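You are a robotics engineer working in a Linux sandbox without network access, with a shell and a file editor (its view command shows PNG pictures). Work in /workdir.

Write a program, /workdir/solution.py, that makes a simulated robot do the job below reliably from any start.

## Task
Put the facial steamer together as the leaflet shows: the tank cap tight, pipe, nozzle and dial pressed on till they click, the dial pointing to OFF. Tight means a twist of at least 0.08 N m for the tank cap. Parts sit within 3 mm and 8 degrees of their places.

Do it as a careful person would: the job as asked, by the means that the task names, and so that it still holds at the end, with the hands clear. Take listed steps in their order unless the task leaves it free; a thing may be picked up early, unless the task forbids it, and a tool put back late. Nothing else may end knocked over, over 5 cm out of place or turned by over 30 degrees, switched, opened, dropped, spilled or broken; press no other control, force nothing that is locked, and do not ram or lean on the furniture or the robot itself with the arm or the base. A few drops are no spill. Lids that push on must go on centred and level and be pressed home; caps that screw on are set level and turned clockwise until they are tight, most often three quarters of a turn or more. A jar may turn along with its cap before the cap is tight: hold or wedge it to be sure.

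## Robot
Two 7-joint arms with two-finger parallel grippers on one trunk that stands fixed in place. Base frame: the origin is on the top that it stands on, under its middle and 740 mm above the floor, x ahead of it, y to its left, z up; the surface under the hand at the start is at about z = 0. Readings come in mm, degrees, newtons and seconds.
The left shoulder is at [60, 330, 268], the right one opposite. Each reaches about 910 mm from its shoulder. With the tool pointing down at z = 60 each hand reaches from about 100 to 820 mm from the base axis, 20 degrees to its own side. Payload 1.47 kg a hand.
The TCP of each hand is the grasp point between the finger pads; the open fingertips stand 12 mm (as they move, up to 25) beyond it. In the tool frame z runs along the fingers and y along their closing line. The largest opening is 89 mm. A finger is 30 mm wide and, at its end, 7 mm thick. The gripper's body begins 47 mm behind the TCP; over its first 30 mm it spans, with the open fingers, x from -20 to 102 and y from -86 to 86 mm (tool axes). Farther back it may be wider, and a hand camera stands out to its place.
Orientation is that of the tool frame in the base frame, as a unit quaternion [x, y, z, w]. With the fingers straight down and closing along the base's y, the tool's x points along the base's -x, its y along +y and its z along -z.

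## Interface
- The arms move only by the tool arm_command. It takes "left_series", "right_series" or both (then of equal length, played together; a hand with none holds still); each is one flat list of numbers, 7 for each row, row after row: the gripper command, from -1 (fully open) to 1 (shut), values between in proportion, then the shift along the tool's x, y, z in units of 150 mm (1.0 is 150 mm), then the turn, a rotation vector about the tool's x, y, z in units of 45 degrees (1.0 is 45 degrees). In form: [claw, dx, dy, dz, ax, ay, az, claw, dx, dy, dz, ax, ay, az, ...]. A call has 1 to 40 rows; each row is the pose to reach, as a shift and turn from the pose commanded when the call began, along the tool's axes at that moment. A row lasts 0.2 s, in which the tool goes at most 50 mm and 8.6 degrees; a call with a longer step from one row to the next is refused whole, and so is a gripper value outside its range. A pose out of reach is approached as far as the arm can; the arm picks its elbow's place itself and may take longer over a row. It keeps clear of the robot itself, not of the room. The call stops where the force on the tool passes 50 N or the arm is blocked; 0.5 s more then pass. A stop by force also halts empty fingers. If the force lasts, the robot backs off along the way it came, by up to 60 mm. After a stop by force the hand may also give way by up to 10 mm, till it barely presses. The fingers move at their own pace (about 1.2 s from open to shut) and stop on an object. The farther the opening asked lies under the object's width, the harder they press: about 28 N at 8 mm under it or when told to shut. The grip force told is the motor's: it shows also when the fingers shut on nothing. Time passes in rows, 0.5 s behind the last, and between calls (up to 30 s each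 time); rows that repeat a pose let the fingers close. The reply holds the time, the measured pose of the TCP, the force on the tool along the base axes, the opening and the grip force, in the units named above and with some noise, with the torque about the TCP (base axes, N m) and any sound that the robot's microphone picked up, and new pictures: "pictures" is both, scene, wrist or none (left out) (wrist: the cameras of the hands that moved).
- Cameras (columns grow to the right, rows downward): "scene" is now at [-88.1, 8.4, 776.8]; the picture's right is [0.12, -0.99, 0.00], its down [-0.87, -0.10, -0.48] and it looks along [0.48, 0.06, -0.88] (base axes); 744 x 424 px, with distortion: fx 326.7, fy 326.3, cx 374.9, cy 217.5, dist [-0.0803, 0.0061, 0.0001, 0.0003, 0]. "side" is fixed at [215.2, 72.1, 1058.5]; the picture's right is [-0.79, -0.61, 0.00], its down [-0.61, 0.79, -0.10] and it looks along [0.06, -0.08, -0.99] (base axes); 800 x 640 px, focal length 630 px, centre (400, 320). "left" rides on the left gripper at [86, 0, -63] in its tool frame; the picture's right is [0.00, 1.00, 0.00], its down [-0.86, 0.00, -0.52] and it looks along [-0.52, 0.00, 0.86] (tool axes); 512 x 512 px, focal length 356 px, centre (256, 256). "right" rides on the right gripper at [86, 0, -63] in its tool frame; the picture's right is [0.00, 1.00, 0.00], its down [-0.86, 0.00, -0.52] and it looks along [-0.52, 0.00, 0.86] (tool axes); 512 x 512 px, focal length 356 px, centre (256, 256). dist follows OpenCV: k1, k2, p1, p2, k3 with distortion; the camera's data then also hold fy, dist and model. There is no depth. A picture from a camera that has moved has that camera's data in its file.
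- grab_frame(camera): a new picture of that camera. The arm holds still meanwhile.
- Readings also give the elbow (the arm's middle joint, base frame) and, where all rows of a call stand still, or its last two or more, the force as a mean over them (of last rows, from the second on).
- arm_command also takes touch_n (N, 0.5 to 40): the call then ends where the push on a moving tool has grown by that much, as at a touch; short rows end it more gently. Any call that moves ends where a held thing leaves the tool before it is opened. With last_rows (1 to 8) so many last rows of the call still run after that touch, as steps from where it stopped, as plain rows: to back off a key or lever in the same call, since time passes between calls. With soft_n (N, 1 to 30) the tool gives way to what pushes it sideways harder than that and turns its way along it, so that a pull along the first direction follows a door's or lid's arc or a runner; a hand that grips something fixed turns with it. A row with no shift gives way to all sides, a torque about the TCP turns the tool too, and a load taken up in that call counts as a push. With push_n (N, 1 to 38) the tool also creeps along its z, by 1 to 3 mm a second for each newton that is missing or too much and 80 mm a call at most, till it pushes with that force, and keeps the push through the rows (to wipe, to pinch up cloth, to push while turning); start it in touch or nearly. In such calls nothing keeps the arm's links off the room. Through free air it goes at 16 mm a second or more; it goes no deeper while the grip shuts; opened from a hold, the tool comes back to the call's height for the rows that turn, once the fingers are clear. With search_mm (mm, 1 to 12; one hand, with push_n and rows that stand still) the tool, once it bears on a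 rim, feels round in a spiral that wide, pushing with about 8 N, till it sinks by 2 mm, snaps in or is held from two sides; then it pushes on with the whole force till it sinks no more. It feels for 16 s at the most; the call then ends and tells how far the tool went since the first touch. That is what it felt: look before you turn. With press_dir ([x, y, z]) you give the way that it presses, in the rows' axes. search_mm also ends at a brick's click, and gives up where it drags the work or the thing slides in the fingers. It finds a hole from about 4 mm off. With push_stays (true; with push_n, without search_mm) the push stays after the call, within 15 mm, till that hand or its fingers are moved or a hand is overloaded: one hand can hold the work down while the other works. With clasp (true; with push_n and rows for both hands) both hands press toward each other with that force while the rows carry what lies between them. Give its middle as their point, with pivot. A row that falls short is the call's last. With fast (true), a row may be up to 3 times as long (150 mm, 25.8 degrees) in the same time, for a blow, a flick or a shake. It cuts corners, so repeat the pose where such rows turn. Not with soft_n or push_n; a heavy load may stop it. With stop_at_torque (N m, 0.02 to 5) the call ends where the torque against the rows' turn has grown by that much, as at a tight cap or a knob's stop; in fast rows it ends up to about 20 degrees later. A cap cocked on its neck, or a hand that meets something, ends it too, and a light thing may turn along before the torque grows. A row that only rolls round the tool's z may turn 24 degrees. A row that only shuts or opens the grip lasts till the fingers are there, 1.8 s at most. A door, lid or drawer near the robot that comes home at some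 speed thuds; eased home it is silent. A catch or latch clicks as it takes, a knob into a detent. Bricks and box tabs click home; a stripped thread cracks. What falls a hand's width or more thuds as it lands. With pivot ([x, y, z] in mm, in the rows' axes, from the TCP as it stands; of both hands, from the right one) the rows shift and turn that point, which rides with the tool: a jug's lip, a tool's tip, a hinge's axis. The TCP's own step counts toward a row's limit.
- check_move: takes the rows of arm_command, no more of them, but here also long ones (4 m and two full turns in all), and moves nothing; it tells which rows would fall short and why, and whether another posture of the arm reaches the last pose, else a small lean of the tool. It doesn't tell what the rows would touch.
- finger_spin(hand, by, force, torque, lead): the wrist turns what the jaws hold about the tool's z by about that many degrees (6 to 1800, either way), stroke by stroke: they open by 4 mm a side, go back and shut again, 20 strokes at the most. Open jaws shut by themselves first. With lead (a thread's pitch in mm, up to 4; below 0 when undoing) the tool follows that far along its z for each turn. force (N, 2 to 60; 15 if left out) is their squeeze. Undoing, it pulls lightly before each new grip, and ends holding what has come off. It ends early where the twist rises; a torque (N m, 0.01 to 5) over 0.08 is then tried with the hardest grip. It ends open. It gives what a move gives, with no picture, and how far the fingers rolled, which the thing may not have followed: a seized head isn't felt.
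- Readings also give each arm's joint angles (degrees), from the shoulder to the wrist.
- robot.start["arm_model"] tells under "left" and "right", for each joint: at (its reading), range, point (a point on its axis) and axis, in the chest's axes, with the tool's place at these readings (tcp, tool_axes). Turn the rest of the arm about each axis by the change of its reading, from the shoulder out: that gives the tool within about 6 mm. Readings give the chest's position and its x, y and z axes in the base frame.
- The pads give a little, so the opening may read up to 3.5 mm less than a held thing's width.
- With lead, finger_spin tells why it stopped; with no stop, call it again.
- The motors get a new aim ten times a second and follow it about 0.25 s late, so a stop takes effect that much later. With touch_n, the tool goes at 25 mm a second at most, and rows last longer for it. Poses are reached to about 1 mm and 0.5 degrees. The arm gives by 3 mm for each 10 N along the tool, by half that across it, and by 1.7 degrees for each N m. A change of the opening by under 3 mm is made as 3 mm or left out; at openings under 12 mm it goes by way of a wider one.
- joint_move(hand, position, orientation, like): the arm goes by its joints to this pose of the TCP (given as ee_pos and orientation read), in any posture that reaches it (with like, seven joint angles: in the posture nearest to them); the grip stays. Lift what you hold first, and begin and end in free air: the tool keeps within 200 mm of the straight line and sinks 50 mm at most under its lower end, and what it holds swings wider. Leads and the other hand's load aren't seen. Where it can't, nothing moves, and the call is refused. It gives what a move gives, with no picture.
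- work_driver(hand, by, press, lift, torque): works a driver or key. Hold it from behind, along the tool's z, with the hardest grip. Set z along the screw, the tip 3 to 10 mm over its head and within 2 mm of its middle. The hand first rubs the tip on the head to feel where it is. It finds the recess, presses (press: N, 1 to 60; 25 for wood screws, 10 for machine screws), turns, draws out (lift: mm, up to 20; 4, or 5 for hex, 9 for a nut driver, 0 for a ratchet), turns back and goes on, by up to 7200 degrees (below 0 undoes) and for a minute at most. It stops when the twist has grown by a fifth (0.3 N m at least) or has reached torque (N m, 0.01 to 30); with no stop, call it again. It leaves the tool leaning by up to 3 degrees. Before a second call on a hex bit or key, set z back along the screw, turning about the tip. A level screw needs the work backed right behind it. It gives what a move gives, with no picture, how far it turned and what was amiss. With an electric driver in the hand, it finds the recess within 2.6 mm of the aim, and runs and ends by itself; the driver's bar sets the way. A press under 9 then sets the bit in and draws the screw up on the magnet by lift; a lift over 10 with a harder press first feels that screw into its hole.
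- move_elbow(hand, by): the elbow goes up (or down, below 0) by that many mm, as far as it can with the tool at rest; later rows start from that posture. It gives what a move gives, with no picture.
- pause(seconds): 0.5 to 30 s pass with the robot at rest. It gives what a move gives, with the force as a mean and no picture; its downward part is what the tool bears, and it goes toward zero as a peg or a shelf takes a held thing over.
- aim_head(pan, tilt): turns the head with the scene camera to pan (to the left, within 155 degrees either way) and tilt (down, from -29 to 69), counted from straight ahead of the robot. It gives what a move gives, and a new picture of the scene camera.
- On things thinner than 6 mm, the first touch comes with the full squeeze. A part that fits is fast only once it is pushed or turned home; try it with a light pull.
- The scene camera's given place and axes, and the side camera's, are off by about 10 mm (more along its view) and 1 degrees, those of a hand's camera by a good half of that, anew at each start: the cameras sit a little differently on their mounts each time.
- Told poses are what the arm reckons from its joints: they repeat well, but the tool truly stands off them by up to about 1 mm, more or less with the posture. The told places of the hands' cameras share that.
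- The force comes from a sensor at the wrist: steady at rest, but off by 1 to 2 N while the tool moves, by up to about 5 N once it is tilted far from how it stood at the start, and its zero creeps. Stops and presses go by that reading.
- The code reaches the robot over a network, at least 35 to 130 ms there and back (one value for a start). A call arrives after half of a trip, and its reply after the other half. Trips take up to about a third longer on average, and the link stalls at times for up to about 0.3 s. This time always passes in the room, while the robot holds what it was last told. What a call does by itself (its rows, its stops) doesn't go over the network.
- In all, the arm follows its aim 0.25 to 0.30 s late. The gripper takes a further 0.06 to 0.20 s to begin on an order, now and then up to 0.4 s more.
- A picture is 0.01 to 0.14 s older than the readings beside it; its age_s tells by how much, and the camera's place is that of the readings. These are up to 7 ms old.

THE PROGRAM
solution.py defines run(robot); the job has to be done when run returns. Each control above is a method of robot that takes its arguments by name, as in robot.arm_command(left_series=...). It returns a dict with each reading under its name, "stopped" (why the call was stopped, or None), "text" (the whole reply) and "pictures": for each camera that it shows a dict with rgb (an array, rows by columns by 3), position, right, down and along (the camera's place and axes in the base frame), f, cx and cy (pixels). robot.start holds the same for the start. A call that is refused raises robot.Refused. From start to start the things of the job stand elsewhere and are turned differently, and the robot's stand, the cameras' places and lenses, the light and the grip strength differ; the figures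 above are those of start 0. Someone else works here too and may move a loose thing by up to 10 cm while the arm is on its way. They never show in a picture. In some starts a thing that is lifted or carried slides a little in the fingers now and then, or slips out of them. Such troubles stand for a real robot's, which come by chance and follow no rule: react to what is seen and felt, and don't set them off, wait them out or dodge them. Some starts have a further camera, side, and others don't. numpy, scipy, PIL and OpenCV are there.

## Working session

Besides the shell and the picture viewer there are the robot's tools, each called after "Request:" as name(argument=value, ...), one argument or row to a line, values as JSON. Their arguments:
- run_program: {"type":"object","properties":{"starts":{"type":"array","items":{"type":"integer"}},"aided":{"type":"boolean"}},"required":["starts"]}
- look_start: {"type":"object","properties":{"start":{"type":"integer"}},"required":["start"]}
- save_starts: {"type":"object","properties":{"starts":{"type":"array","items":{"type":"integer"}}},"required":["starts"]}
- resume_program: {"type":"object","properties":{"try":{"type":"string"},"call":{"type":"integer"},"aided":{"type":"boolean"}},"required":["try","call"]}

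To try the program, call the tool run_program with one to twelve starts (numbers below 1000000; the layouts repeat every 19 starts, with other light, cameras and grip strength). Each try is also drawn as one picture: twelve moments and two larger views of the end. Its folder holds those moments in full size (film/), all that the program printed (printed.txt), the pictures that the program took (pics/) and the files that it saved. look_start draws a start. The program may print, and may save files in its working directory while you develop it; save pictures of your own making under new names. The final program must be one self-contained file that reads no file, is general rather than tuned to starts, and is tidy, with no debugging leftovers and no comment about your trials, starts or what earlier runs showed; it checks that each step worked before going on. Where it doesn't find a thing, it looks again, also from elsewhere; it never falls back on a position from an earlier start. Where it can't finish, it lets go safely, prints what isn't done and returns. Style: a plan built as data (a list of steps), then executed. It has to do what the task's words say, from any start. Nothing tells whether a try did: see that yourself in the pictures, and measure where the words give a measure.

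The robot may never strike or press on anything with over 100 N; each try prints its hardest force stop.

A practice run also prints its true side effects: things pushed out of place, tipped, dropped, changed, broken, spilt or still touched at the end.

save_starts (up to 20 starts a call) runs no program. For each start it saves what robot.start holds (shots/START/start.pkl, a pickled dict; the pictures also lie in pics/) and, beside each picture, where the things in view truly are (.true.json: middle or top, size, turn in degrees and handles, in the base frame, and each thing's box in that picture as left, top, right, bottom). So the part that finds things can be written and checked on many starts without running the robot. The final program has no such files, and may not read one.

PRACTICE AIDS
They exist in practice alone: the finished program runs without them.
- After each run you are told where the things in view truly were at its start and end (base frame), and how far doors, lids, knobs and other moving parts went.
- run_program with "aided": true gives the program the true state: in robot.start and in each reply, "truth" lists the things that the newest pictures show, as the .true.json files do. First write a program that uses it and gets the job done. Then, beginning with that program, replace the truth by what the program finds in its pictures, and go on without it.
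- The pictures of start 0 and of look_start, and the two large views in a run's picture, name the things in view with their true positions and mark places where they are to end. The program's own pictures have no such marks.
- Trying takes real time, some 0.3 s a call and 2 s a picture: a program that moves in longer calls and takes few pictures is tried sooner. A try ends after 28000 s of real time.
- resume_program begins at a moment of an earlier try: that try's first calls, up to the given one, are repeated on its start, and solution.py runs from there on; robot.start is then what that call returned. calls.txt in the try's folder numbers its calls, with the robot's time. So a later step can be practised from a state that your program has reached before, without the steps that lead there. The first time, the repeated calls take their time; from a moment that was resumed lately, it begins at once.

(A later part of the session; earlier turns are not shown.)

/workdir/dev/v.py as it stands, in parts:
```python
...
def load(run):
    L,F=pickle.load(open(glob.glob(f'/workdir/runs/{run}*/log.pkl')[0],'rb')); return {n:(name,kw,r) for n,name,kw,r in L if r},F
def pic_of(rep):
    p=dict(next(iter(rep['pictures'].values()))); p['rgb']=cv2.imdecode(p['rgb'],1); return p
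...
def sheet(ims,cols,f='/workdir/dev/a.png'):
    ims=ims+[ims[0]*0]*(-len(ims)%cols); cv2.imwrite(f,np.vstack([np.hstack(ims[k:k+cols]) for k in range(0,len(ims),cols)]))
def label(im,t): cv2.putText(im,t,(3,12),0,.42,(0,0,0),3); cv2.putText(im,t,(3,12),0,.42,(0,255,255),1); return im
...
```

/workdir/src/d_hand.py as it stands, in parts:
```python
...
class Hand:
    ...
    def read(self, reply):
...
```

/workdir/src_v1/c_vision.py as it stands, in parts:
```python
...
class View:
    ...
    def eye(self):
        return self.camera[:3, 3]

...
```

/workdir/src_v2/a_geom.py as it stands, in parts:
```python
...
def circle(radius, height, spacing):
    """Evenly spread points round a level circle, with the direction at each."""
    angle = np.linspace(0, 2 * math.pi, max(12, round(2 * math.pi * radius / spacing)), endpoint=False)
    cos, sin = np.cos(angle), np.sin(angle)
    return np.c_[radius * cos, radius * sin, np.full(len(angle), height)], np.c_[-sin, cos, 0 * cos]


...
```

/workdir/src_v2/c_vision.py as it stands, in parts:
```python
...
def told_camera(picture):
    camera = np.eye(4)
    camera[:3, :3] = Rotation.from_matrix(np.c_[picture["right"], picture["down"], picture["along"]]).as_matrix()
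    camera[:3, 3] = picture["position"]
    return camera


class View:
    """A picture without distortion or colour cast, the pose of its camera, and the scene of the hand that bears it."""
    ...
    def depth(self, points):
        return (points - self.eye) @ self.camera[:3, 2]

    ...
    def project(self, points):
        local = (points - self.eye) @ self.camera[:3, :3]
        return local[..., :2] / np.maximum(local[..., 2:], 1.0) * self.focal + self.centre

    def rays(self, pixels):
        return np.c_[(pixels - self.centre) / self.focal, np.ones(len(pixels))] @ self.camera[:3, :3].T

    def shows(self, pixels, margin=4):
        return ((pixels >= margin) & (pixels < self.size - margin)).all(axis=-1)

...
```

Request:
run_program(
  starts=[15],
  aided=true,
)

```text
start 15: the program ran to its end; ended at 25 s after 219 calls; force stops 0; side effects: none; picture: runs/033_start15/film.png
truly, at the start (base frame, mm): steamer body middle [238.0, 81.0, 32.0], turned -88.0 degrees; charcoal filter middle [295.0, 307.0, 19.0], turned -90.0 degrees; water tank middle [285.0, 372.0, 53.0], turned -90.0 degrees; aroma basket middle [221.0, -177.0, 18.0], turned -84.0 degrees; aroma wick middle [291.0, -175.0, 23.0], turned -84.0 degrees; tank cap middle [225.0, 242.0, 13.0], turned -90.0 degrees; steam pipe middle [302.0, -330.0, 54.0], turned -84.0 degrees; swivel nozzle middle [285.0, -249.0, 41.0], turned -64.0 degrees; dial knob middle [295.0, 247.0, 13.0], turned -150.0 degrees; steamer leaflet middle [558.0, 21.0, 133.0], turned -105.0 degrees; left steamer tray middle [255.0, 327.0, 7.0], turned -90.0 degrees; right steamer tray middle [259.0, -259.0, 7.0], turned -84.0 degrees; honey stock carton middle [640.0, 425.0, 55.0],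 turned -91.0 degrees
truly, at the end (base frame, mm): steamer body middle [238.0, 81.0, 32.0], turned -88.0 degrees; charcoal filter middle [295.0, 307.0, 19.0], turned -90.0 degrees; water tank middle [285.0, 372.0, 53.0], turned -90.0 degrees; aroma basket middle [221.0, -177.0, 18.0], turned -84.0 degrees; aroma wick middle [291.0, -175.0, 23.0], turned -84.0 degrees; tank cap middle [225.0, 242.0, 13.0], turned -90.0 degrees; steam pipe middle [302.0, -330.0, 54.0], turned -84.0 degrees; swivel nozzle middle [285.0, -249.0, 41.0], turned -64.0 degrees; dial knob middle [295.0, 247.0, 13.0], turned -150.0 degrees; right steamer tray middle [259.0, -259.0, 7.0], turned -84.0 degrees; left steamer tray middle [255.0, 327.0, 7.0], turned -90.0 degrees; olive stock carton middle [640.0, -380.0, 55.0], turned -92.0 degrees; honey stock carton middle [640.0, 425.0, 55.0], turned -91.0 degrees; aloe stock carton middle [640.0, 665.0, 55.0], turned -88.0 degrees
1 t1 l park_both>park>move [411.9 211.2 295.1] yaw0 j7 -156 F[0.6 0.  0.4] T[0.0, 0.08, 0.01] w88.8  
2 t6 l park_both>park>move [379.8 422.4 294.7] yaw-206 j7 -36 F[ 0.4 -0.2  0.1] T[0.02, 0.06, 0.01] w39.6  
3 t8 l park_both>park>move [341.2 480.5 294.8] yaw-152 j7 5 F[0.4 0.  0.1] T[0.01, 0.06, 0.01] w39.6  
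4 t9 r park_both>park>move [ 371.1 -124.1  295.2] yaw-0 j7 -142 F[-0.1  0.   0. ] T[0.0, -0.01, 0.0] w88.8  
5 t13 r park_both>park>move [ 387.2 -319.4  294.7] yaw-159 j7 -16 F[-0.1  0.1 -0.2] T[-0.01, -0.01, -0.01] w40.4  
6 t15 r park_both>park>move [ 380.1 -346.6  294.7] yaw-183 j7 2 F[-0.1  0.1  0.2] T[-0.01, -0.01, -0.01] w40.4  
OUT {'at': [37.82, -21.9, -16.1, 125.68, -6.13, 75.54, -155.59], 'range': [[-175.0, 175.0], [-116.0, 118.0], [-175.0, 175.0], [-3.0, 181.0], [-175.0, 175.0], [-95.0, 178.0], [-175.0, 175.0]], 'point': [[60.0, 330.0, 0.0], [60.0, 330.0, 0.0], [-26.3, 397.0, 271.9], [19.6, 379.8, 290.7], [342.6, 242.6, 279.7], [342.6, 242.6, 279.7], [411.8, 211.2, 182.6]], 'axis': [[0.0, 0.0, -1.0], [0.6132, 0.7899, 0.0], [0.2946, -0.2287, -0.9278], [0.3859, 0.9167, -0.1035], [-0.882, 0.3995, 0.2501], [0.4126, 0.9109, 0.0], [0.0003, -0.0001, 1.0]], 'slides': [False, False, False, False, False, False, False], 'tcp': 
OUT yaw0 lean0 y0 z90: x=100 d=1 (row 9: the arm would meet the robot's body; short by 29.0 m
OUT yaw0 lean0 y0 z200: x=70 d=10 (row 8: the arm would meet the robot's body; short by 35.0 m
OUT yaw0 lean0 y0 z290: x=50 d=2 (row 7: the arm would meet the robot's body; short by 6.0 mm
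OUT yaw0 lean-15 y0 z90: x=130 d=1 (row 9: the arm would meet the robot's body; short by 16.0 m
OUT yaw0 lean-15 y70 z90: x=30 d=2 h
OUT yaw90 lean0 y0 z90: x=70 d=8 (row 7: the arm would meet the robot's body; short by 34.0 m
OUT yaw-90 lean0 y0 z90: x=70 d=8 (row 7: the arm would meet the robot's body; short by 34.0 m
OUT yaw-90 lean0 y0 z290: x=30 d=3 h
OUT yaw0 lean-30 y0 z90: x=150 d=4 (row 10: the arm would meet the robot's body; short by 13.0 
OUT yaw-150 lean30 y0 z90: x=90 d=11 (row 7: the arm would meet the robot's body; short by 40.0 m
OUT yaw-150 lean30 y0 z260: x=50 d=2 (row 6: the arm would meet the robot's body; short by 29.0 m
END calls 6 cpu 1
```

```bash
cd /workdir && cat > /tmp/q.py <<'EOF'
exec(open('/workdir/dev/v.py').read())
ims=[]
for run in ('031_start15','031_start9','031_start3'):
  L,F=load(run); c=[]
  for n,(name,kw,r) in L.items():
    for side,p in (r.get('pictures') or {}).items():
        if side in('left','right'):
            v=View.__new__(View); v.camera=told_camera(p); v.eye=v.camera[:3,3]; v.focal=np.array([p['f']]*2); v.centre=np.array([p['cx'],p['cy']]); v.size=np.array([512,512])
            pts=np.array([(0,0,0),(-20,0,200.)])
            if (v.depth(pts)>60).all() and v.shows(v.project(pts),-10).all(): c.append((n,side,v))
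  print(run,[(n,s) for n,s,v in c])
  for n,side,v in c[:1]+c[-1:]:
    im=pic_of(L[n][2])['rgb'][:,:,::-1].copy(); im=np.clip(255*(im/255)**.6,0,255).astype(np.uint8)
    for x,col in((0,(0,0,255)),(-50,(0,255,0))):
      for z in range(0,400,25): cv2.circle(im,tuple(int(a) for a in v.project(np.array([x,0,z*1.]))),2,col,-1)
    ims.append(label(im[::-1,::-1].copy(),'%s %d eye %s'%(run,n,v.eye)))
if ims: sheet(ims[:6],3)
EOF
python /tmp/q.py
```

```text
031_start15 [(30, 'right'), (436, 'left')]
031_start9 [(278, 'right')]
031_start3 [(30, 'right')]
```

View /workdir/dev/a.png

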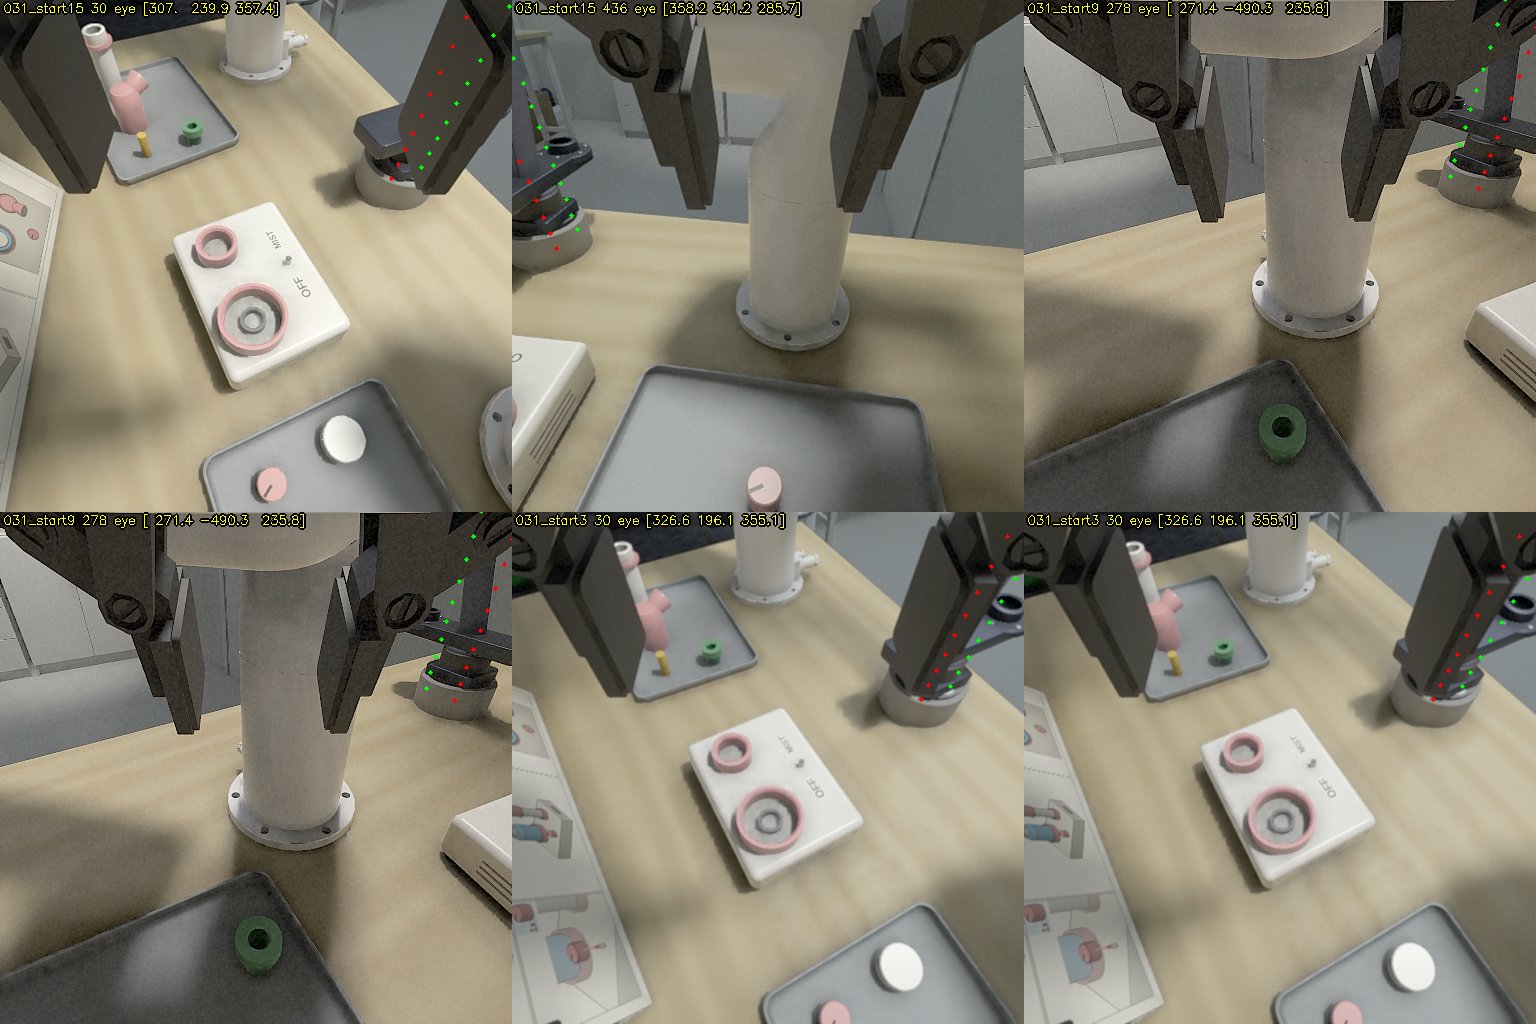

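```bash
cd /workdir && cat > /tmp/q.py <<'EOF'
exec(open('/workdir/dev/v.py').read())
def V(run,n):
    L,F=load(run); p=pic_of(L[n][2]); return View(p,told_camera(p))
v=V('031_start15',30)
A,B=511-np.array([356,117.]),511-np.array([371,147.])
r=least_squares(lambda q:np.r_[v.project(np.array([q[0],-q[1],q[2]]))-A,v.project(np.array([q[0],q[1],q[2]]))-B],[40,20,100]); print(r.x,r.fun)
def on(v,px,axis,val):
    d=v.rays(511-np.array([px],float))[0]; t=(val-v.eye[axis])/d[axis]; return v.eye+t*d
print('base',[on(v,p,2,0) for p in((357,185),(375,203),(400,209))])
v=V('031_start9',278)
print('pole',[on(v,(p[0]-1024,p[1]),1,0) for p in((1488,80),(1516,80),(1500,20),(1530,20),(1440,190),(1522,190))])
EOF
python /tmp/q.py
```

```text
[ 75.8  21.1 101.2] [ 3.3 -2.9 -3.2  2.8]
base [array([50. , -7.3,  0. ]), array([45.3, 28.6,  0. ]), array([21.5, 49.8,  0. ])]
pole [array([-38.,   0., 139.]), array([ -2.1,  -0. , 145. ]), array([-47.5,  -0. , 204.2]), array([-11.1,   0. , 206.2]), array([-59. ,   0. , -28.9]), array([58.1,  0. , 22.2])]
```

```bash
cd /workdir; wc -l src/*.py; cat src/a_geom.py src/b_things.py
```

```text
  277 src/a_geom.py
  204 src/b_things.py
  315 src/c_vision.py
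  225 src/d_hand.py
  162 src/e_bench.py
  268 src/f_find.py
  238 src/g_take.py
  240 src/h_mount.py
   81 src/i_plan.py
 2010 total
"""Puts the facial steamer together as its leaflet shows.

The hand cameras find each thing by comparing its edges with a model of it, and touch tells when a part is home.
PLAN, at the end, lists the steps.
"""

import math
from dataclasses import dataclass
from functools import cache, cached_property
from itertools import compress, product

import cv2
import numpy as np
from scipy.ndimage import map_coordinates
from scipy.optimize import least_squares
from scipy.spatial.transform import Rotation


# ----------------------------------------------------------------------------
# Poses: 4 x 4 matrices, in mm and degrees
# ----------------------------------------------------------------------------

ORIGIN = np.eye(4)
UP = np.array([0.0, 0.0, 1.0])
LEVEL = np.array([1.0, 1.0, 0.0])


def pose(shift=(0, 0, 0), turn=(0, 0, 0)):
    """The pose with this shift and this rotation vector."""
    matrix = np.eye(4)
    matrix[:3, :3] = Rotation.from_rotvec(np.array(turn, float), degrees=True).as_matrix()
    matrix[:3, 3] = shift
    return matrix


def upright(x, y, z, yaw=0.0):
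    return pose((x, y, z), (0, 0, yaw))


def spun(yaw):
    return pose(turn=(0, 0, yaw))


def tipped(angle):
    return pose(turn=(0, angle, 0))


def inverse(matrix):
    return np.linalg.inv(matrix)


def apply(matrix, points):
    return np.asarray(points, float) @ matrix[:3, :3].T + matrix[:3, 3]


def shifted(matrix, shift):
    """The pose moved along the base axes."""
    return pose(shift) @ matrix


def raised(matrix, rise):
    return shifted(matrix, UP * rise)


def turn_of(matrix):
    return Rotation.from_matrix(matrix[:3, :3]).as_rotvec(degrees=True)


def bearing(vector):
    return math.degrees(math.atan2(vector[1], vector[0]))


def heading(angle):
    return np.array([math.cos(math.radians(angle)), math.sin(math.radians(angle)), 0.0])


def wrap(angle):
    return (angle + 180.0) % 360.0 - 180.0


def tilt_of(matrix):
    """How far the pose's z axis leans from straight up."""
    return math.degrees(math.acos(np.clip(matrix[2, 2], -1, 1)))


def stands(matrix):
    return tilt_of(matrix) < 20


def lies(matrix):
    return 20 <= tilt_of(matrix) < 160


def angle_between(a, b):
    return float(np.linalg.norm(turn_of(inverse(a) @ b)))


def span(a, b):
    """The level distance between two points."""
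    return math.hypot(a[0] - b[0], a[1] - b[1])


def gap(a, b):
    """The level distance between two poses."""
    return span(a[:, 3], b[:, 3])


def alike(a, b, shift, turn=360.0):
    return np.linalg.norm((a - b)[:3, 3]) < shift and angle_between(a, b) < turn


def distance(points, start, end):
    """How near the points come to a line between two ends."""
    line = np.subtract(end, start)
    share = np.clip((points - start) @ line / (line @ line), 0, 1)
    return float(np.linalg.norm(points - start - share[:, None] * line, axis=1).min())


def segment(start, end, spacing):
    """Evenly spread points between two points, with the direction at each."""
    length = np.linalg.norm(end - start)
    count = max(1, round(length / spacing))
    share = (np.arange(count)[:, None] + 0.5) / count
    return start + share * (end - start), np.tile((end - start) / length, (count, 1))


def circle(radius, height, spacing):
    """Evenly spread points round a level circle, with the direction at each."""
    angle = np.linspace(0, 2 * math.pi, max(12, round(2 * math.pi * radius / spacing)), endpoint=False)
    cos, sin = np.cos(angle), np.sin(angle)
    return np.c_[radius * cos, radius * sin, np.full(len(angle), height)], np.c_[-sin, cos, 0 * cos]


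def patch(centre, reach, step):
    """A grid of spots on the table round a point."""
    side = step * np.arange(-(reach // step), reach // step + 1)
    offsets = np.stack(np.meshgrid(side, side, 0.0), axis=-1).reshape(-1, 3)
    return offsets[np.linalg.norm(offsets, axis=1) <= reach] + (*centre[:2], 0)


# ----------------------------------------------------------------------------
# Solids. A model, or a scene, is a list of solids, each with its pose.
# ----------------------------------------------------------------------------

class Turned:
    """A solid of revolution about its z axis, from a list of (radius, height) corners.

    trust tells how well its edges in a picture agree with these measures; a smooth one shows only its silhouette.
    """

    def __init__(self, corners, tint, trust=1.0, smooth=False):
        self.corners, self.tint, self.trust, self.smooth = np.array(corners, float), tint, trust, smooth

    def hit(self, eye, rays):
        """For each ray, the depth of the first face that it meets."""
        (r0, z0), (r1, z1) = self.corners[:-1].T, self.corners[1:].T
        flat = z0 == z1
        rise = np.where(flat, 1.0, z1 - z0)
        slope = (r1 - r0) / rise
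        dx, dy, dz = (rays[:, [k]] for k in range(3))
        start, growth = r0 + slope * (eye[2] - z0), slope * dz
        a = dx * dx + dy * dy - growth * growth
        b = eye[0] * dx + eye[1] * dy - start * growth
        c = eye[0] ** 2 + eye[1] ** 2 - start * start
        with np.errstate(invalid="ignore", divide="ignore"):
            root = np.sqrt(b * b - a * c)
            depth = np.full(a.shape, np.inf)
            for t in ((-b - root) / a, (-b + root) / a):
                share = (eye[2] + t * dz - z0) / rise
                depth = np.where((share >= 0) & (share <= 1) & (t > 0) & (t < depth), t, depth)
            t = (z0 - eye[2]) / dz
            radius = np.hypot(eye[0] + t * dx, eye[1] + t * dy)
            on_ring = (radius >= np.minimum(r0, r1)) & (radius <= np.maximum(r0, r1)) & (t > 0)
        return np.where(flat, np.where(on_ring, t, np.inf), depth).min(axis=1)

    def lines(self, eye, spacing):
        """Points and directions along the rims and along the flanks as seen from the eye."""
        pieces = [circle(radius, height, spacing) for radius, height in self.corners if radius > 0]
        for (r0, z0), (r1, z1) in zip(self.corners, self.corners[1:]):
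            if z0 == z1:
                continue
            cosine = (r0 + (r1 - r0) / (z1 - z0) * (eye[2] - z0)) / max(math.hypot(*eye[:2]), 1e-6)
            if abs(cosine) < 1:
                for sign in (-1, 1):
                    out = heading(bearing(eye) + sign * math.degrees(math.acos(cosine)))
                    pieces.append(segment(out * r0 + UP * z0, out * r1 + UP * z1, spacing))
        return map(np.vstack, zip(*pieces))

    def skin(self, spacing):
        """Points spread over the faces."""
        profile = [segment(a, b, spacing)[0] for a, b in zip(self.corners, self.corners[1:])]
        return np.vstack([circle(*corner, spacing)[0] for corner in np.vstack([self.corners, *profile])])


class Box:
    """A block between two opposite corners."""
    smooth = False

    def __init__(self, low, high, tint="", trust=0.0):
        self.low, self.high = np.minimum(low, high).astype(float), np.maximum(low, high).astype(float)
        self.tint, self.trust = tint, trust

    def hit(self, eye, rays):
        with np.errstate(invalid="ignore", divide="ignore"):
            t0, t1 = (self.low - eye) / rays, (self.high - eye) / rays
        near, far = np.minimum(t0, t1).max(axis=1), np.maximum(t0, t1).min(axis=1)
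        return np.where((near <= far) & (near > 0), near, np.inf)

    def lines(self, eye, spacing):
        corners = [np.where(np.array([k & 1, k & 2, k & 4]) > 0, self.high, self.low) for k in range(8)]
        pieces = [segment(corners[k], corners[k | bit], spacing)
                  for k in range(8) for bit in (1, 2, 4) if not k & bit]
        return map(np.vstack, zip(*pieces))

    def skin(self, spacing):
        axes = [np.linspace(a, b, math.ceil((b - a) / spacing) + 1) for a, b in zip(self.low, self.high)]
        points = np.stack(np.meshgrid(*axes), axis=-1).reshape(-1, 3)
        return points[((points == self.low) | (points == self.high)).any(axis=1)]

    def contains(self, points):
        return self.outside(points) < 0

    def outside(self, points):
        """How far each point is beyond the face that it is farthest beyond; below zero inside."""
        return np.maximum(self.low - points, points - self.high).max(axis=1)


def turned(corners, tint, place=ORIGIN, **looks):
    return [(Turned(corners, tint, **looks), place)]


def block(low, high, **looks):
    return [(Box(low, high, **looks), ORIGIN)]


def placed(model, where):
    return [(solid, where @ place) for solid, place in model]


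def skin_of(model, spacing):
    return np.vstack([apply(place, solid.skin(spacing)) for solid, place in model])


def cast(scene, eye, rays):
    """For each ray, the depth and the tint of what it meets first in the scene."""
    depth, tint = np.full(len(rays), np.inf), np.full(len(rays), "", dtype="U8")
    for solid, where in scene:
        back = inverse(where)
        found = solid.hit(apply(back, eye), rays @ back[:3, :3].T)
        nearer = found < depth
        depth[nearer], tint[nearer] = found[nearer], solid.tint
    return depth, tint


class Relief:
    """The heights of a scene, to tell how much room a hand has on its way down."""
    CELL, MARGINS, SKY = 2.0, 6, 1e5
    CORNER, CELLS = np.array([-200.0, -900.0]), np.array([500, 900])

    def __init__(self, scene):
        heights = np.zeros(self.CELLS, np.float32)
        for solid, where in scene:
            covered = self.cells(apply(where, solid.skin(10)))
            window = np.mgrid[tuple(map(slice, covered.min(axis=0) - 1, covered.max(axis=0) + 2))].reshape(2, -1)
            eye = np.r_[where[:2, 3], self.SKY]
            rays = np.c_[(self.CORNER + self.CELL * window.T - eye[:2]) / self.SKY, -np.ones(window.shape[1])]
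            np.maximum.at(heights, tuple(window), self.SKY - cast([(solid, where)], eye, rays)[0])
        self.widened = [cv2.dilate(heights, cv2.getStructuringElement(cv2.MORPH_ELLIPSE, (2 * k + 3,) * 2))
                        for k in range(self.MARGINS)]

    def cells(self, points):
        return np.clip(np.round((points[:, :2] - self.CORNER) / self.CELL), 1, self.CELLS - 2).astype(int)

    def room(self, points):
        """How far the points could stray sideways and still be above everything."""
        cells = tuple(self.cells(points).T)
        return self.CELL * sum((points[:, 2] > heights[cells] + 1).all() for heights in self.widened)


# ----------------------------------------------------------------------------
# The things of the job. Each has its origin under its middle, on its own axis.
# ----------------------------------------------------------------------------

@dataclass(frozen=True, eq=False)
class Thing:
    name: str
    model: list
    radius: float           # of the circle round its footprint
    height: float
    period: float = 0.0     # the turn after which it looks the same; 0 for a round thing
    grain: float = 1.5      # how finely a picture has to be scanned for it
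    width: float = 0.0      # between the fingers
    flank: tuple = ()       # the heights between which it is that wide
    grip: float = 0.0       # the height of the fingertips on it when it is set on
    yaws: tuple = tuple(range(0, 360, 15))  # of the hand on it
    hollow: float = 0.0     # the opening with which the fingertips press on its top
    falls: tuple = ((90, 0), (180, 0))      # tilt and roll of the ways it can rest after a fall, on its side first

    @cached_property
    def skin(self):
        return skin_of(self.model, 3.0)

    @property
    def tints(self):
        return {solid.tint for solid, _ in self.model}

    @property
    def middle(self):
        return UP * self.height / 2

    def top(self, where):
        return apply(where, self.skin)[:, 2].max()

    def resting(self, tilt=0.0, roll=0.0):
        """Its pose on a floor at height zero, with its middle over the origin."""
        rest = tipped(tilt) @ pose(-self.middle, (0, 0, roll))
        return raised(rest, -apply(rest, self.skin)[:, 2].min())


def ring(outer, inner, low, high, tint, at, bevel=2.0):
    return turned([(outer, low), (outer, high), (inner + bevel, high), (inner, high - bevel), (inner, low)],
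                  tint, pose(at))


def peg(radius, height, tint):
    return turned([(0, 0), (radius - 1, 0), (radius, 1), (radius, height - 1), (radius - 1, height), (0, height)], tint)


TRAY_FLOOR = 4.0
DECK = 45.0
WELL, SOCKET, SHAFT = (-42, 22, 0), (44, 22, 0), (0, -37, 0)

TRAY = Thing("tray", block((-119, -89, 2), (119, 89, 13), tint="grey", trust=0.2), 150, 14, period=180, grain=8)
TRAY_SOLIDS = block((-120, -90, 0), (120, 90, TRAY_FLOOR)) + [wall for side in (-1, 1) for wall in (
    block((-120, side * 85, 0), (120, side * 90, 14)) + block((side * 115, -90, 0), (side * 120, 90, 14)))]
BODY = Thing("body",
             block((-85, -62.5, 0), (85, 62.5, DECK), tint="white", trust=0.1)
             + ring(31.5, 26.4, DECK, 63, "pink", WELL)
             + ring(11.5, 8.3, DECK, 53, "dark", WELL, bevel=1.5)
             + ring(21, 15.3, DECK, 62, "pink", SOCKET)
             + turned([(3, DECK), (3, 56), (0, 56)], "white", pose(SHAFT), trust=0.3),
             106, 63, period=360, grain=3)
LEAFLET = Thing("leaflet", placed(block((-210, 0, 0), (210, 2, 297), tint="white", trust=0.1),
                                  pose((0, -92, 0), (-27, 0, 0))), 230, 265, period=360, grain=10)
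FILTER = Thing("filter", peg(8, 30, "dark"), 8, 30, width=16, flank=(2, 28), grip=19.5, falls=((90, 0),))
TANK = Thing("tank",
             turned([(12, 0), (26, 0), (26, 76), (14, 85), (14, 96.8), (13, 98), (0, 98)], "blue"),
             26, 98, grain=2, width=52, flank=(5, 72), grip=50, falls=((90, 0),))
CAP = Thing("cap",
            turned([(0, 14), (14.5, 14), (14.5, 0), (18, 0), (18, 16), (17, 17), (0, 17)], "white"),
            18, 17, width=36, flank=(1, 16), grip=5.5)
PIPE = Thing("pipe",
             turned([(10, 0), (15, 0), (15, 99), (14, 100), (11.5, 100), (10, 98.5), (10, 0)], "white")
             + turned([(15, 82), (20, 82), (20, 86), (15, 86)], "pink"),
             20, 100, grain=2, width=30, flank=(5, 78), grip=87, hollow=14, falls=((86.5, 0), (180, 0)))
BASKET = Thing("basket",
               turned([(0, 0), (8.8, 0), (9.8, 1), (9.8, 18.2), (14.5, 18.2), (14.5, 28), (7.6, 28), (6, 26.4), (6, 3),
                       (0, 3)], "green"),
               14.5, 28, width=29, flank=(18, 28), grip=19.5, falls=((75, 0), (180, 0)))
WICK = Thing("wick", peg(5.8, 37, "yellow"), 6, 37, width=12, flank=(2, 35), grip=26.5, falls=((90, 0),))
NOZZLE = Thing("nozzle",
               turned([(15.3, 0), (20, 0), (20, 50.3), (18.5, 56.5), (14.1, 62), (7.5, 65.5), (0, 66.5)], "pink",
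                      smooth=True)
               + turned([(10.9, 0), (14.6, 34.8), (0, 34.8)], "pink", pose((0, 0, 47.5), (68, 0, 0))),
               20, 66, period=360, grain=2, width=40, flank=(2, 50), grip=25, yaws=(90, 270),
               falls=((90, 10), (90, 170)))
DIAL = Thing("dial",
             turned([(0, 11), (3.3, 11), (3.3, 0), (12, 0), (12, 16), (11, 17), (0, 17)], "pink"),
             12, 17, width=24, flank=(1, 16), grip=3, yaws=tuple(np.arange(0, 360, 7.5)))
PARTS = [TANK, NOZZLE, PIPE, BASKET, DIAL, WICK, FILTER, CAP]  # the most telling looks first


LEANS = (0, -8, 8, -15, 15, -22, 22, -30, 30, -38, 38, -46, 46, -54, 54)
STROKE = 125.0  # the wrist's angle at either end of a stroke on the cap


@dataclass(frozen=True)
class Seat:
    """Where a part belongs on the body."""
    spot: tuple
    foot: float             # the height of its underside when it is home
    mouth: float            # the height at which it begins to enter
    onto: tuple = ()        # the parts that it goes on, in or over
    push: float = 8.0       # the push with which it is set on
    clicks: bool = False
    aimed: bool = False     # whether it has to point the way that the body does
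    leans: tuple = LEANS    # those that the hand may have when it sets the part on
    wrist: float = 0.0      # the angle that the wrist had best have then

    def pose(self, foot=None):
        return upright(*self.spot[:2], self.foot if foot is None else foot)


SEATS = {
    FILTER: Seat(WELL, 45, 53, push=14),
    TANK: Seat(WELL, 45, 63, (FILTER,)),
    CAP: Seat(WELL, 130, 143, (TANK,), leans=(0,), wrist=STROKE),
    PIPE: Seat(SOCKET, 45, 62, clicks=True),
    BASKET: Seat(SOCKET, 127, 145, (PIPE,)),
    WICK: Seat(SOCKET, 130, 155, (PIPE, BASKET)),
    NOZZLE: Seat(SOCKET, 131, 145, (PIPE, BASKET, WICK), clicks=True, aimed=True),
    DIAL: Seat(SHAFT, 45, 54, clicks=True, aimed=True),
}


# ----------------------------------------------------------------------------
# The gripper, in the tool frame, and its poses on a part, in the part's frame.
# A hand that leans by more than zero has its camera on the upper side.
# ----------------------------------------------------------------------------

FULL_OPENING = 88.8
FINGER_ROOM = 13.0          # how much wider than a part the fingers open to take it
RELEASE = 9.0               # and to let it go
SQUEEZE = 10.0              # how much narrower than a part they are told to shut
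PAD_HALF_WIDTH, PAD_LENGTH = 15.0, 30.0
HAND_BODY = (block((-27, -52, -44), (27, 52, -80))
             + block((-38, -54, -80), (38, 54, -200))
             + block((-56, -18, -82), (-38, 18, -118))
             + block((-50, -50, -200), (50, 50, -295))
             + block((70, -24, -56), (108, 24, -100))
             + block((38, -15, -95), (100, 15, -130)))


def fingertip(opening):
    """How far the fingertips stand beyond the TCP."""
    return float(np.interp(opening, (0, 12, 24, 36, 52, 70, 89), (24.4, 25.3, 25.2, 24.6, 22.7, 18.5, 12.3)))


def lowest_fingertip(tool, opening):
    """The height of the fingertips' lower end with the tool at this pose."""
    return apply(tool, [(side * PAD_HALF_WIDTH, 0, fingertip(opening)) for side in (-1, 1)])[:, 2].min()


def fingers(opening):
    tip, inner, half = fingertip(opening), opening / 2, PAD_HALF_WIDTH
    return [box for side in (-1, 1) for box in (
        block((-half, side * inner, tip), (half, side * (inner + 7), tip - 12))
        + block((-half, side * inner, tip - 12), (half, side * (inner + 13), tip - 55))
        + block((-11, side * (inner + 5), tip - 30), (11, side * (inner + 30), tip - 55))
        + block((-11, side * inner, tip - 55), (11, side * (0.7 * inner + 54), tip - 100)))]


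@cache
def hand_skin(opening):
    return np.vstack([skin_of(fingers(opening), 4.0), skin_of(HAND_BODY, 9.0)])


def touching(height, yaw, lean, opening, aside):
    """The lower end of the fingertips at this height, and this far to the side of the part's axis."""
    side = 1 if lean >= 0 else -1
    return (spun(yaw) @ pose((side * aside, 0, height)) @ tipped(180 + lean)
            @ pose((side * PAD_HALF_WIDTH, 0, -fingertip(opening))))


def gripping(part, yaw, lean):
    """The grip with which a part is set on. The more the hand leans, the nearer its axis is to the pads' corner."""
    aside = min(PAD_HALF_WIDTH, 3 / max(abs(math.tan(math.radians(lean))), 0.01))
    return touching(part.grip, yaw, lean, part.width, aside)


def pressing(part, yaw, lean):
    """The fingertips on the middle of a part's top."""
    return touching(part.height, yaw, lean, part.hollow, 1.5 if lean else PAD_HALF_WIDTH)


def fits(part, grip):
    """Whether no more of a part than its flank is in the hand's way."""
    skin = apply(inverse(grip), part.skin)
    return not any(box.contains(skin).any() for box, _ in fingers(part.width + 2) + HAND_BODY)


def purchase(part, grip):
    """The length of a part's flank that lies between the pads."""
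    tip = fingertip(part.width)
    pads = Box((-PAD_HALF_WIDTH, -1, tip), (PAD_HALF_WIDTH, 1, tip - PAD_LENGTH))
    return int(pads.contains(apply(inverse(grip), UP * np.arange(*part.flank)[:, None])).sum())


def off_floor(grip, opening, rest, clearance):
    """The grip, drawn back so far that the fingertips clear the floor on which the part has this rest."""
    return inverse(rest) @ raised(rest @ grip, max(clearance - lowest_fingertip(rest @ grip, opening), 0))
```

```bash
cd /workdir; cat src/d_hand.py
```

```text
# ----------------------------------------------------------------------------
# A hand
# ----------------------------------------------------------------------------

class Trouble(Exception):
    """Something went otherwise than planned."""


POINTING_DOWN = tipped(180)
CAMERA = np.array([86.0, 0.0, -63.0])   # roughly, in the tool frame; enough to aim it
SHOULDER_HEIGHT, WRIST_LENGTH, WRIST_OFFSET = 268.0, 247.0, 76.0
WRIST_LIMIT = 165.0
ROW_SHIFT, ROW_TURN = 40.0, 8.0
GIVE_DOWN, GIVE_ASIDE, BEND = 0.5, 0.3, 0.22  # mm for each newton: along a push, across it, and outward under it


def yaw_of(tool):
    return bearing(tool[:, 1]) - 90.0


@dataclass(eq=False)
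class Load:
    """A part in the fingers."""
    part: Thing
    pose: np.ndarray    # in the tool frame
    width: float
    rest: np.ndarray    # how it would be put down


class Hand:
    def __init__(self, robot, side):
        self.robot, self.side = robot, side
        self.outward = 1 if side == "left" else -1
        self.base = np.array([60.0, 330.0 * self.outward, 0.0])
        self.mount = None       # the camera's pose on the wrist
        self.white = 1.0        # the camera's colour cast
        self.calibrated = False
        self.load = None
        self.clicked = False    # whether a click was heard since it last took something
        self.read(robot.start)
        self.aim, self.opening = self.tool, self.width  # as last commanded

    def read(self, reply):
        side = self.side
        turn = Rotation.from_quat(reply[f"{side}_orientation"]).as_rotvec(degrees=True)
        self.tool = pose(reply[f"{side}_ee_pos"], turn)
        self.elbow = np.array(reply[f"{side}_elbow"], float)
        self.force = np.array(reply.get(f"{side}_mean force", reply[f"{side}_force"]), float)
        self.torque = np.array(reply[f"{side}_ft_torque"], float)
        self.width = reply[f"{side}_width"]
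        self.last_joint = reply[f"{side}_joint angles"][-1] * self.outward
        self.stopped = reply.get("stopped")
        self.clicked |= any(line.startswith("heard") and ("snap" in line or "click" in line)
                            for line in reply.get("text", "").splitlines())

    # The shape of the arm

    def polar(self, tool):
        """A pose as bearing and distance from the arm's base, height, wrist angle and lean."""
        offset = tool[:3, 3] - self.base
        lean = turn_of(inverse(spun(yaw_of(tool)) @ POINTING_DOWN) @ tool)
        return np.array([bearing(offset), math.hypot(*offset[:2]), offset[2], self.wrist_angle(tool), *lean])

    def from_polar(self, angle, radius, height, wrist=0.0, *lean):
        spot = self.base + heading(angle) * radius + UP * height
        return upright(*spot, angle + 180 + wrist) @ POINTING_DOWN @ pose(turn=lean or (0, 0, 0))

    def wrist_angle(self, tool):
        """Zero with the camera on the side away from the arm's base, in the middle of the wrist's range."""
        return wrap(yaw_of(tool) - bearing(tool[:3, 3] - self.base) - 180)

    def facing(self, where):
        """How a thing is turned, counted from the line from the arm's base to it."""
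        return bearing(where[:, 0]) - bearing(where[:3, 3] - self.base)

    def stretch(self, tool):
        """How far the wrist is from the shoulder at this pose."""
        x, y, z = apply(inverse(tool), self.base + UP * SHOULDER_HEIGHT)
        return math.hypot(math.hypot(x, y) - WRIST_OFFSET, z + WRIST_LENGTH)

    def limbs(self):
        """The arm as lines, each with the radius that it fills round it."""
        shoulder = self.base + UP * SHOULDER_HEIGHT
        camera, wrist = apply(self.tool, [CAMERA, (0, 0, -WRIST_LENGTH)])
        return [(self.base, shoulder, 70), (shoulder, self.elbow, 80), (self.elbow, wrist, 80),
                (wrist, self.tool[:3, 3], 70), (wrist, camera, 50)]

    def route(self, start, goal, rows=1):
        """Poses on an arc round the arm's base, along which the wrist stays within its range."""
        first = self.polar(start)
        if start is self.aim:
            first[3] = self.last_joint + wrap(first[3] - self.last_joint)
        change = self.polar(goal) - first
        if abs(wrap(change[3])) < 10:
            change[3] = wrap(change[3])
        length = math.hypot(math.radians(change[0]) * (first[1] + max(change[1], 0)), *change[1:3])
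        angle = abs(change[0] + change[3]) + np.linalg.norm(change[4:])
        count = math.ceil(max(length / ROW_SHIFT, angle / ROW_TURN, 1) / rows)
        return [self.from_polar(*(first + change * (k + 1) / count)) for k in range(count)]

    def overlooking(self, point, height, wrist):
        """The pose at this height from which the camera sees a point, clear of the fingers and what they hold."""
        yaw = bearing(point - self.base) + 180 + wrist
        back = (height - CAMERA[2] - point[2]) * (0.2 if self.load else 0.55) - CAMERA[0]
        return upright(*(point - heading(yaw) * back)[:2], height, yaw) @ POINTING_DOWN

    def hang(self):
        """How far the hand or its load may reach below the TCP."""
        if self.load is None:
            return 35.0
        return max(35.0, np.linalg.norm(apply(self.load.pose, self.load.part.skin), axis=1).max())

    def carried(self):
        """The pose of its load."""
        return self.tool @ self.load.pose

    # Moves

    def series(self, poses):
        """Rows through these poses. Their turn runs on past half a circle, without a jump."""
        claw, turn, rows = np.clip(1 - 2 * self.opening / FULL_OPENING, -1, 1), np.zeros(3), []
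        for step in (inverse(self.aim) @ where for where in poses):
            least = turn_of(step)
            axis = least / (np.linalg.norm(least) + 1e-9)
            turn = least + 360 * round((turn - least) @ axis / 360) * axis
            rows += [claw, *step[:3, 3] / 150, *turn / 45]
        return {f"{self.side}_series": [float(value) for value in rows]}

    def path(self, stops, rows=1):
        """Poses along the routes from stop to stop, so many rows apart."""
        return [where for start, goal in zip((self.aim, *stops), stops) for where in self.route(start, goal, rows)]

    def reaches(self, path):
        try:
            return "fall short" not in self.robot.check_move(**self.series(path))["text"]
        except self.robot.Refused:
            return False

    def play(self, poses, **options):
        """Runs rows through these poses, and keeps track of the commanded pose, which the robot does not tell."""
        reply = self.robot.arm_command(**self.series(poses), **options)
        self.read(reply)
        goal = poses[-1]
        if "push_n" in options:
            self.aim = raised(goal, self.tool[2, 3] - GIVE_DOWN * self.force[2] - goal[2, 3])
        elif goal is not self.aim:
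            on_goal = alike(goal, self.tool, 1.5, 1.5) and not self.stopped
            self.aim = shifted(goal, 0.3 * (self.tool - goal)[:3, 3]) if on_goal else self.tool
        if self.load and abs(self.width - self.load.width) > 4:
            name = self.load.part.name
            self.let_go()
            raise Trouble(f"the {name} left the fingers")
        return reply

    def rest(self, seconds):
        """Waits in free air, and takes the pose that the hand then has for the commanded one."""
        self.read(self.robot.pause(seconds=seconds))
        self.aim = self.tool

    def weigh(self):
        """The upward force on the hand at rest."""
        self.play([self.aim] * 3)
        return self.force[2]

    def move(self, goal, within=3.0):
        for _ in range(3):
            poses = self.route(self.aim, goal) + [goal]
            for first in range(0, len(poses), 20):
                self.play(poses[first:first + 20])
                if self.stopped:
                    raise Trouble(f"the {self.side} hand was stopped on its way")
            if alike(goal, self.tool, within, 1.5):
                return
        if not alike(goal, self.tool, max(within, 3), 2):
            raise Trouble(f"the {self.side} hand fell short")

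    def rise(self, height):
        if self.tool[2, 3] < height - 3:
            self.move(raised(self.tool, height - self.tool[2, 3]), within=12)

    def feel(self, drop, force=4.0, shift=1.5):
        """Goes straight down by at most drop, or up if that is below 0; tells whether a touch ended it."""
        count = int(np.clip(math.ceil(abs(drop) / shift), 1, 40))
        self.play([raised(self.aim, -drop * (k + 1) / count) for k in range(count)], touch_n=force)
        return bool(self.stopped)

    def lower(self, goal, within=3.0):
        """Lines up over a goal, and comes down on it so gently that a thing in the way is felt."""
        drop = max(self.aim[2, 3] - goal[2, 3], 0)
        if not alike(raised(goal, drop), self.tool, 0.7, 0.7):
            self.move(raised(goal, drop))
        if self.feel(self.aim[2, 3] - goal[2, 3], force=7, shift=5) and self.tool[2, 3] > goal[2, 3] + 2:
            raise Trouble(f"the {self.side} hand met something on its way down")
        if not alike(goal, self.tool, within, 1.5):
            self.move(goal, within)

    def set_opening(self, opening):
        self.opening = opening
        self.play([self.aim] * 3)

    def let_go(self):
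        self.load = None
        self.set_opening(min(self.width + RELEASE, FULL_OPENING))

    def push(self, force, line=None):
        """Presses straight down. The arm bends outward under the load; given a pose, it is kept over that."""
        aside = np.zeros(3)
        if line is not None and self.force[2] > 3:
            outward = heading(bearing(self.tool[:3, 3] - self.base))
            aside = (line - self.tool)[:3, 3] + GIVE_ASIDE * self.force - BEND * (force - self.force[2]) * outward
        poses = [shifted(self.aim, aside * LEVEL * min((k + 1) / 3, 1)) for k in range(7)]
        self.play(poses, push_n=force, press_dir=[float(value) for value in -UP @ self.aim[:3, :3]])

    def look(self):
        picture = self.play([self.aim], pictures="wrist")["pictures"][self.side]
        self.wrist = told_camera(picture)
        self.wrist[:3, 3] = self.tool[:3, 3]
        if self.mount is None:
            self.mount = inverse(self.wrist) @ told_camera(picture)
        own = placed(fingers(self.width), self.tool)
        if self.load:
            own += placed(self.load.part.model, self.carried())
        return View(picture, self.wrist @ self.mount, self.white, own)
```

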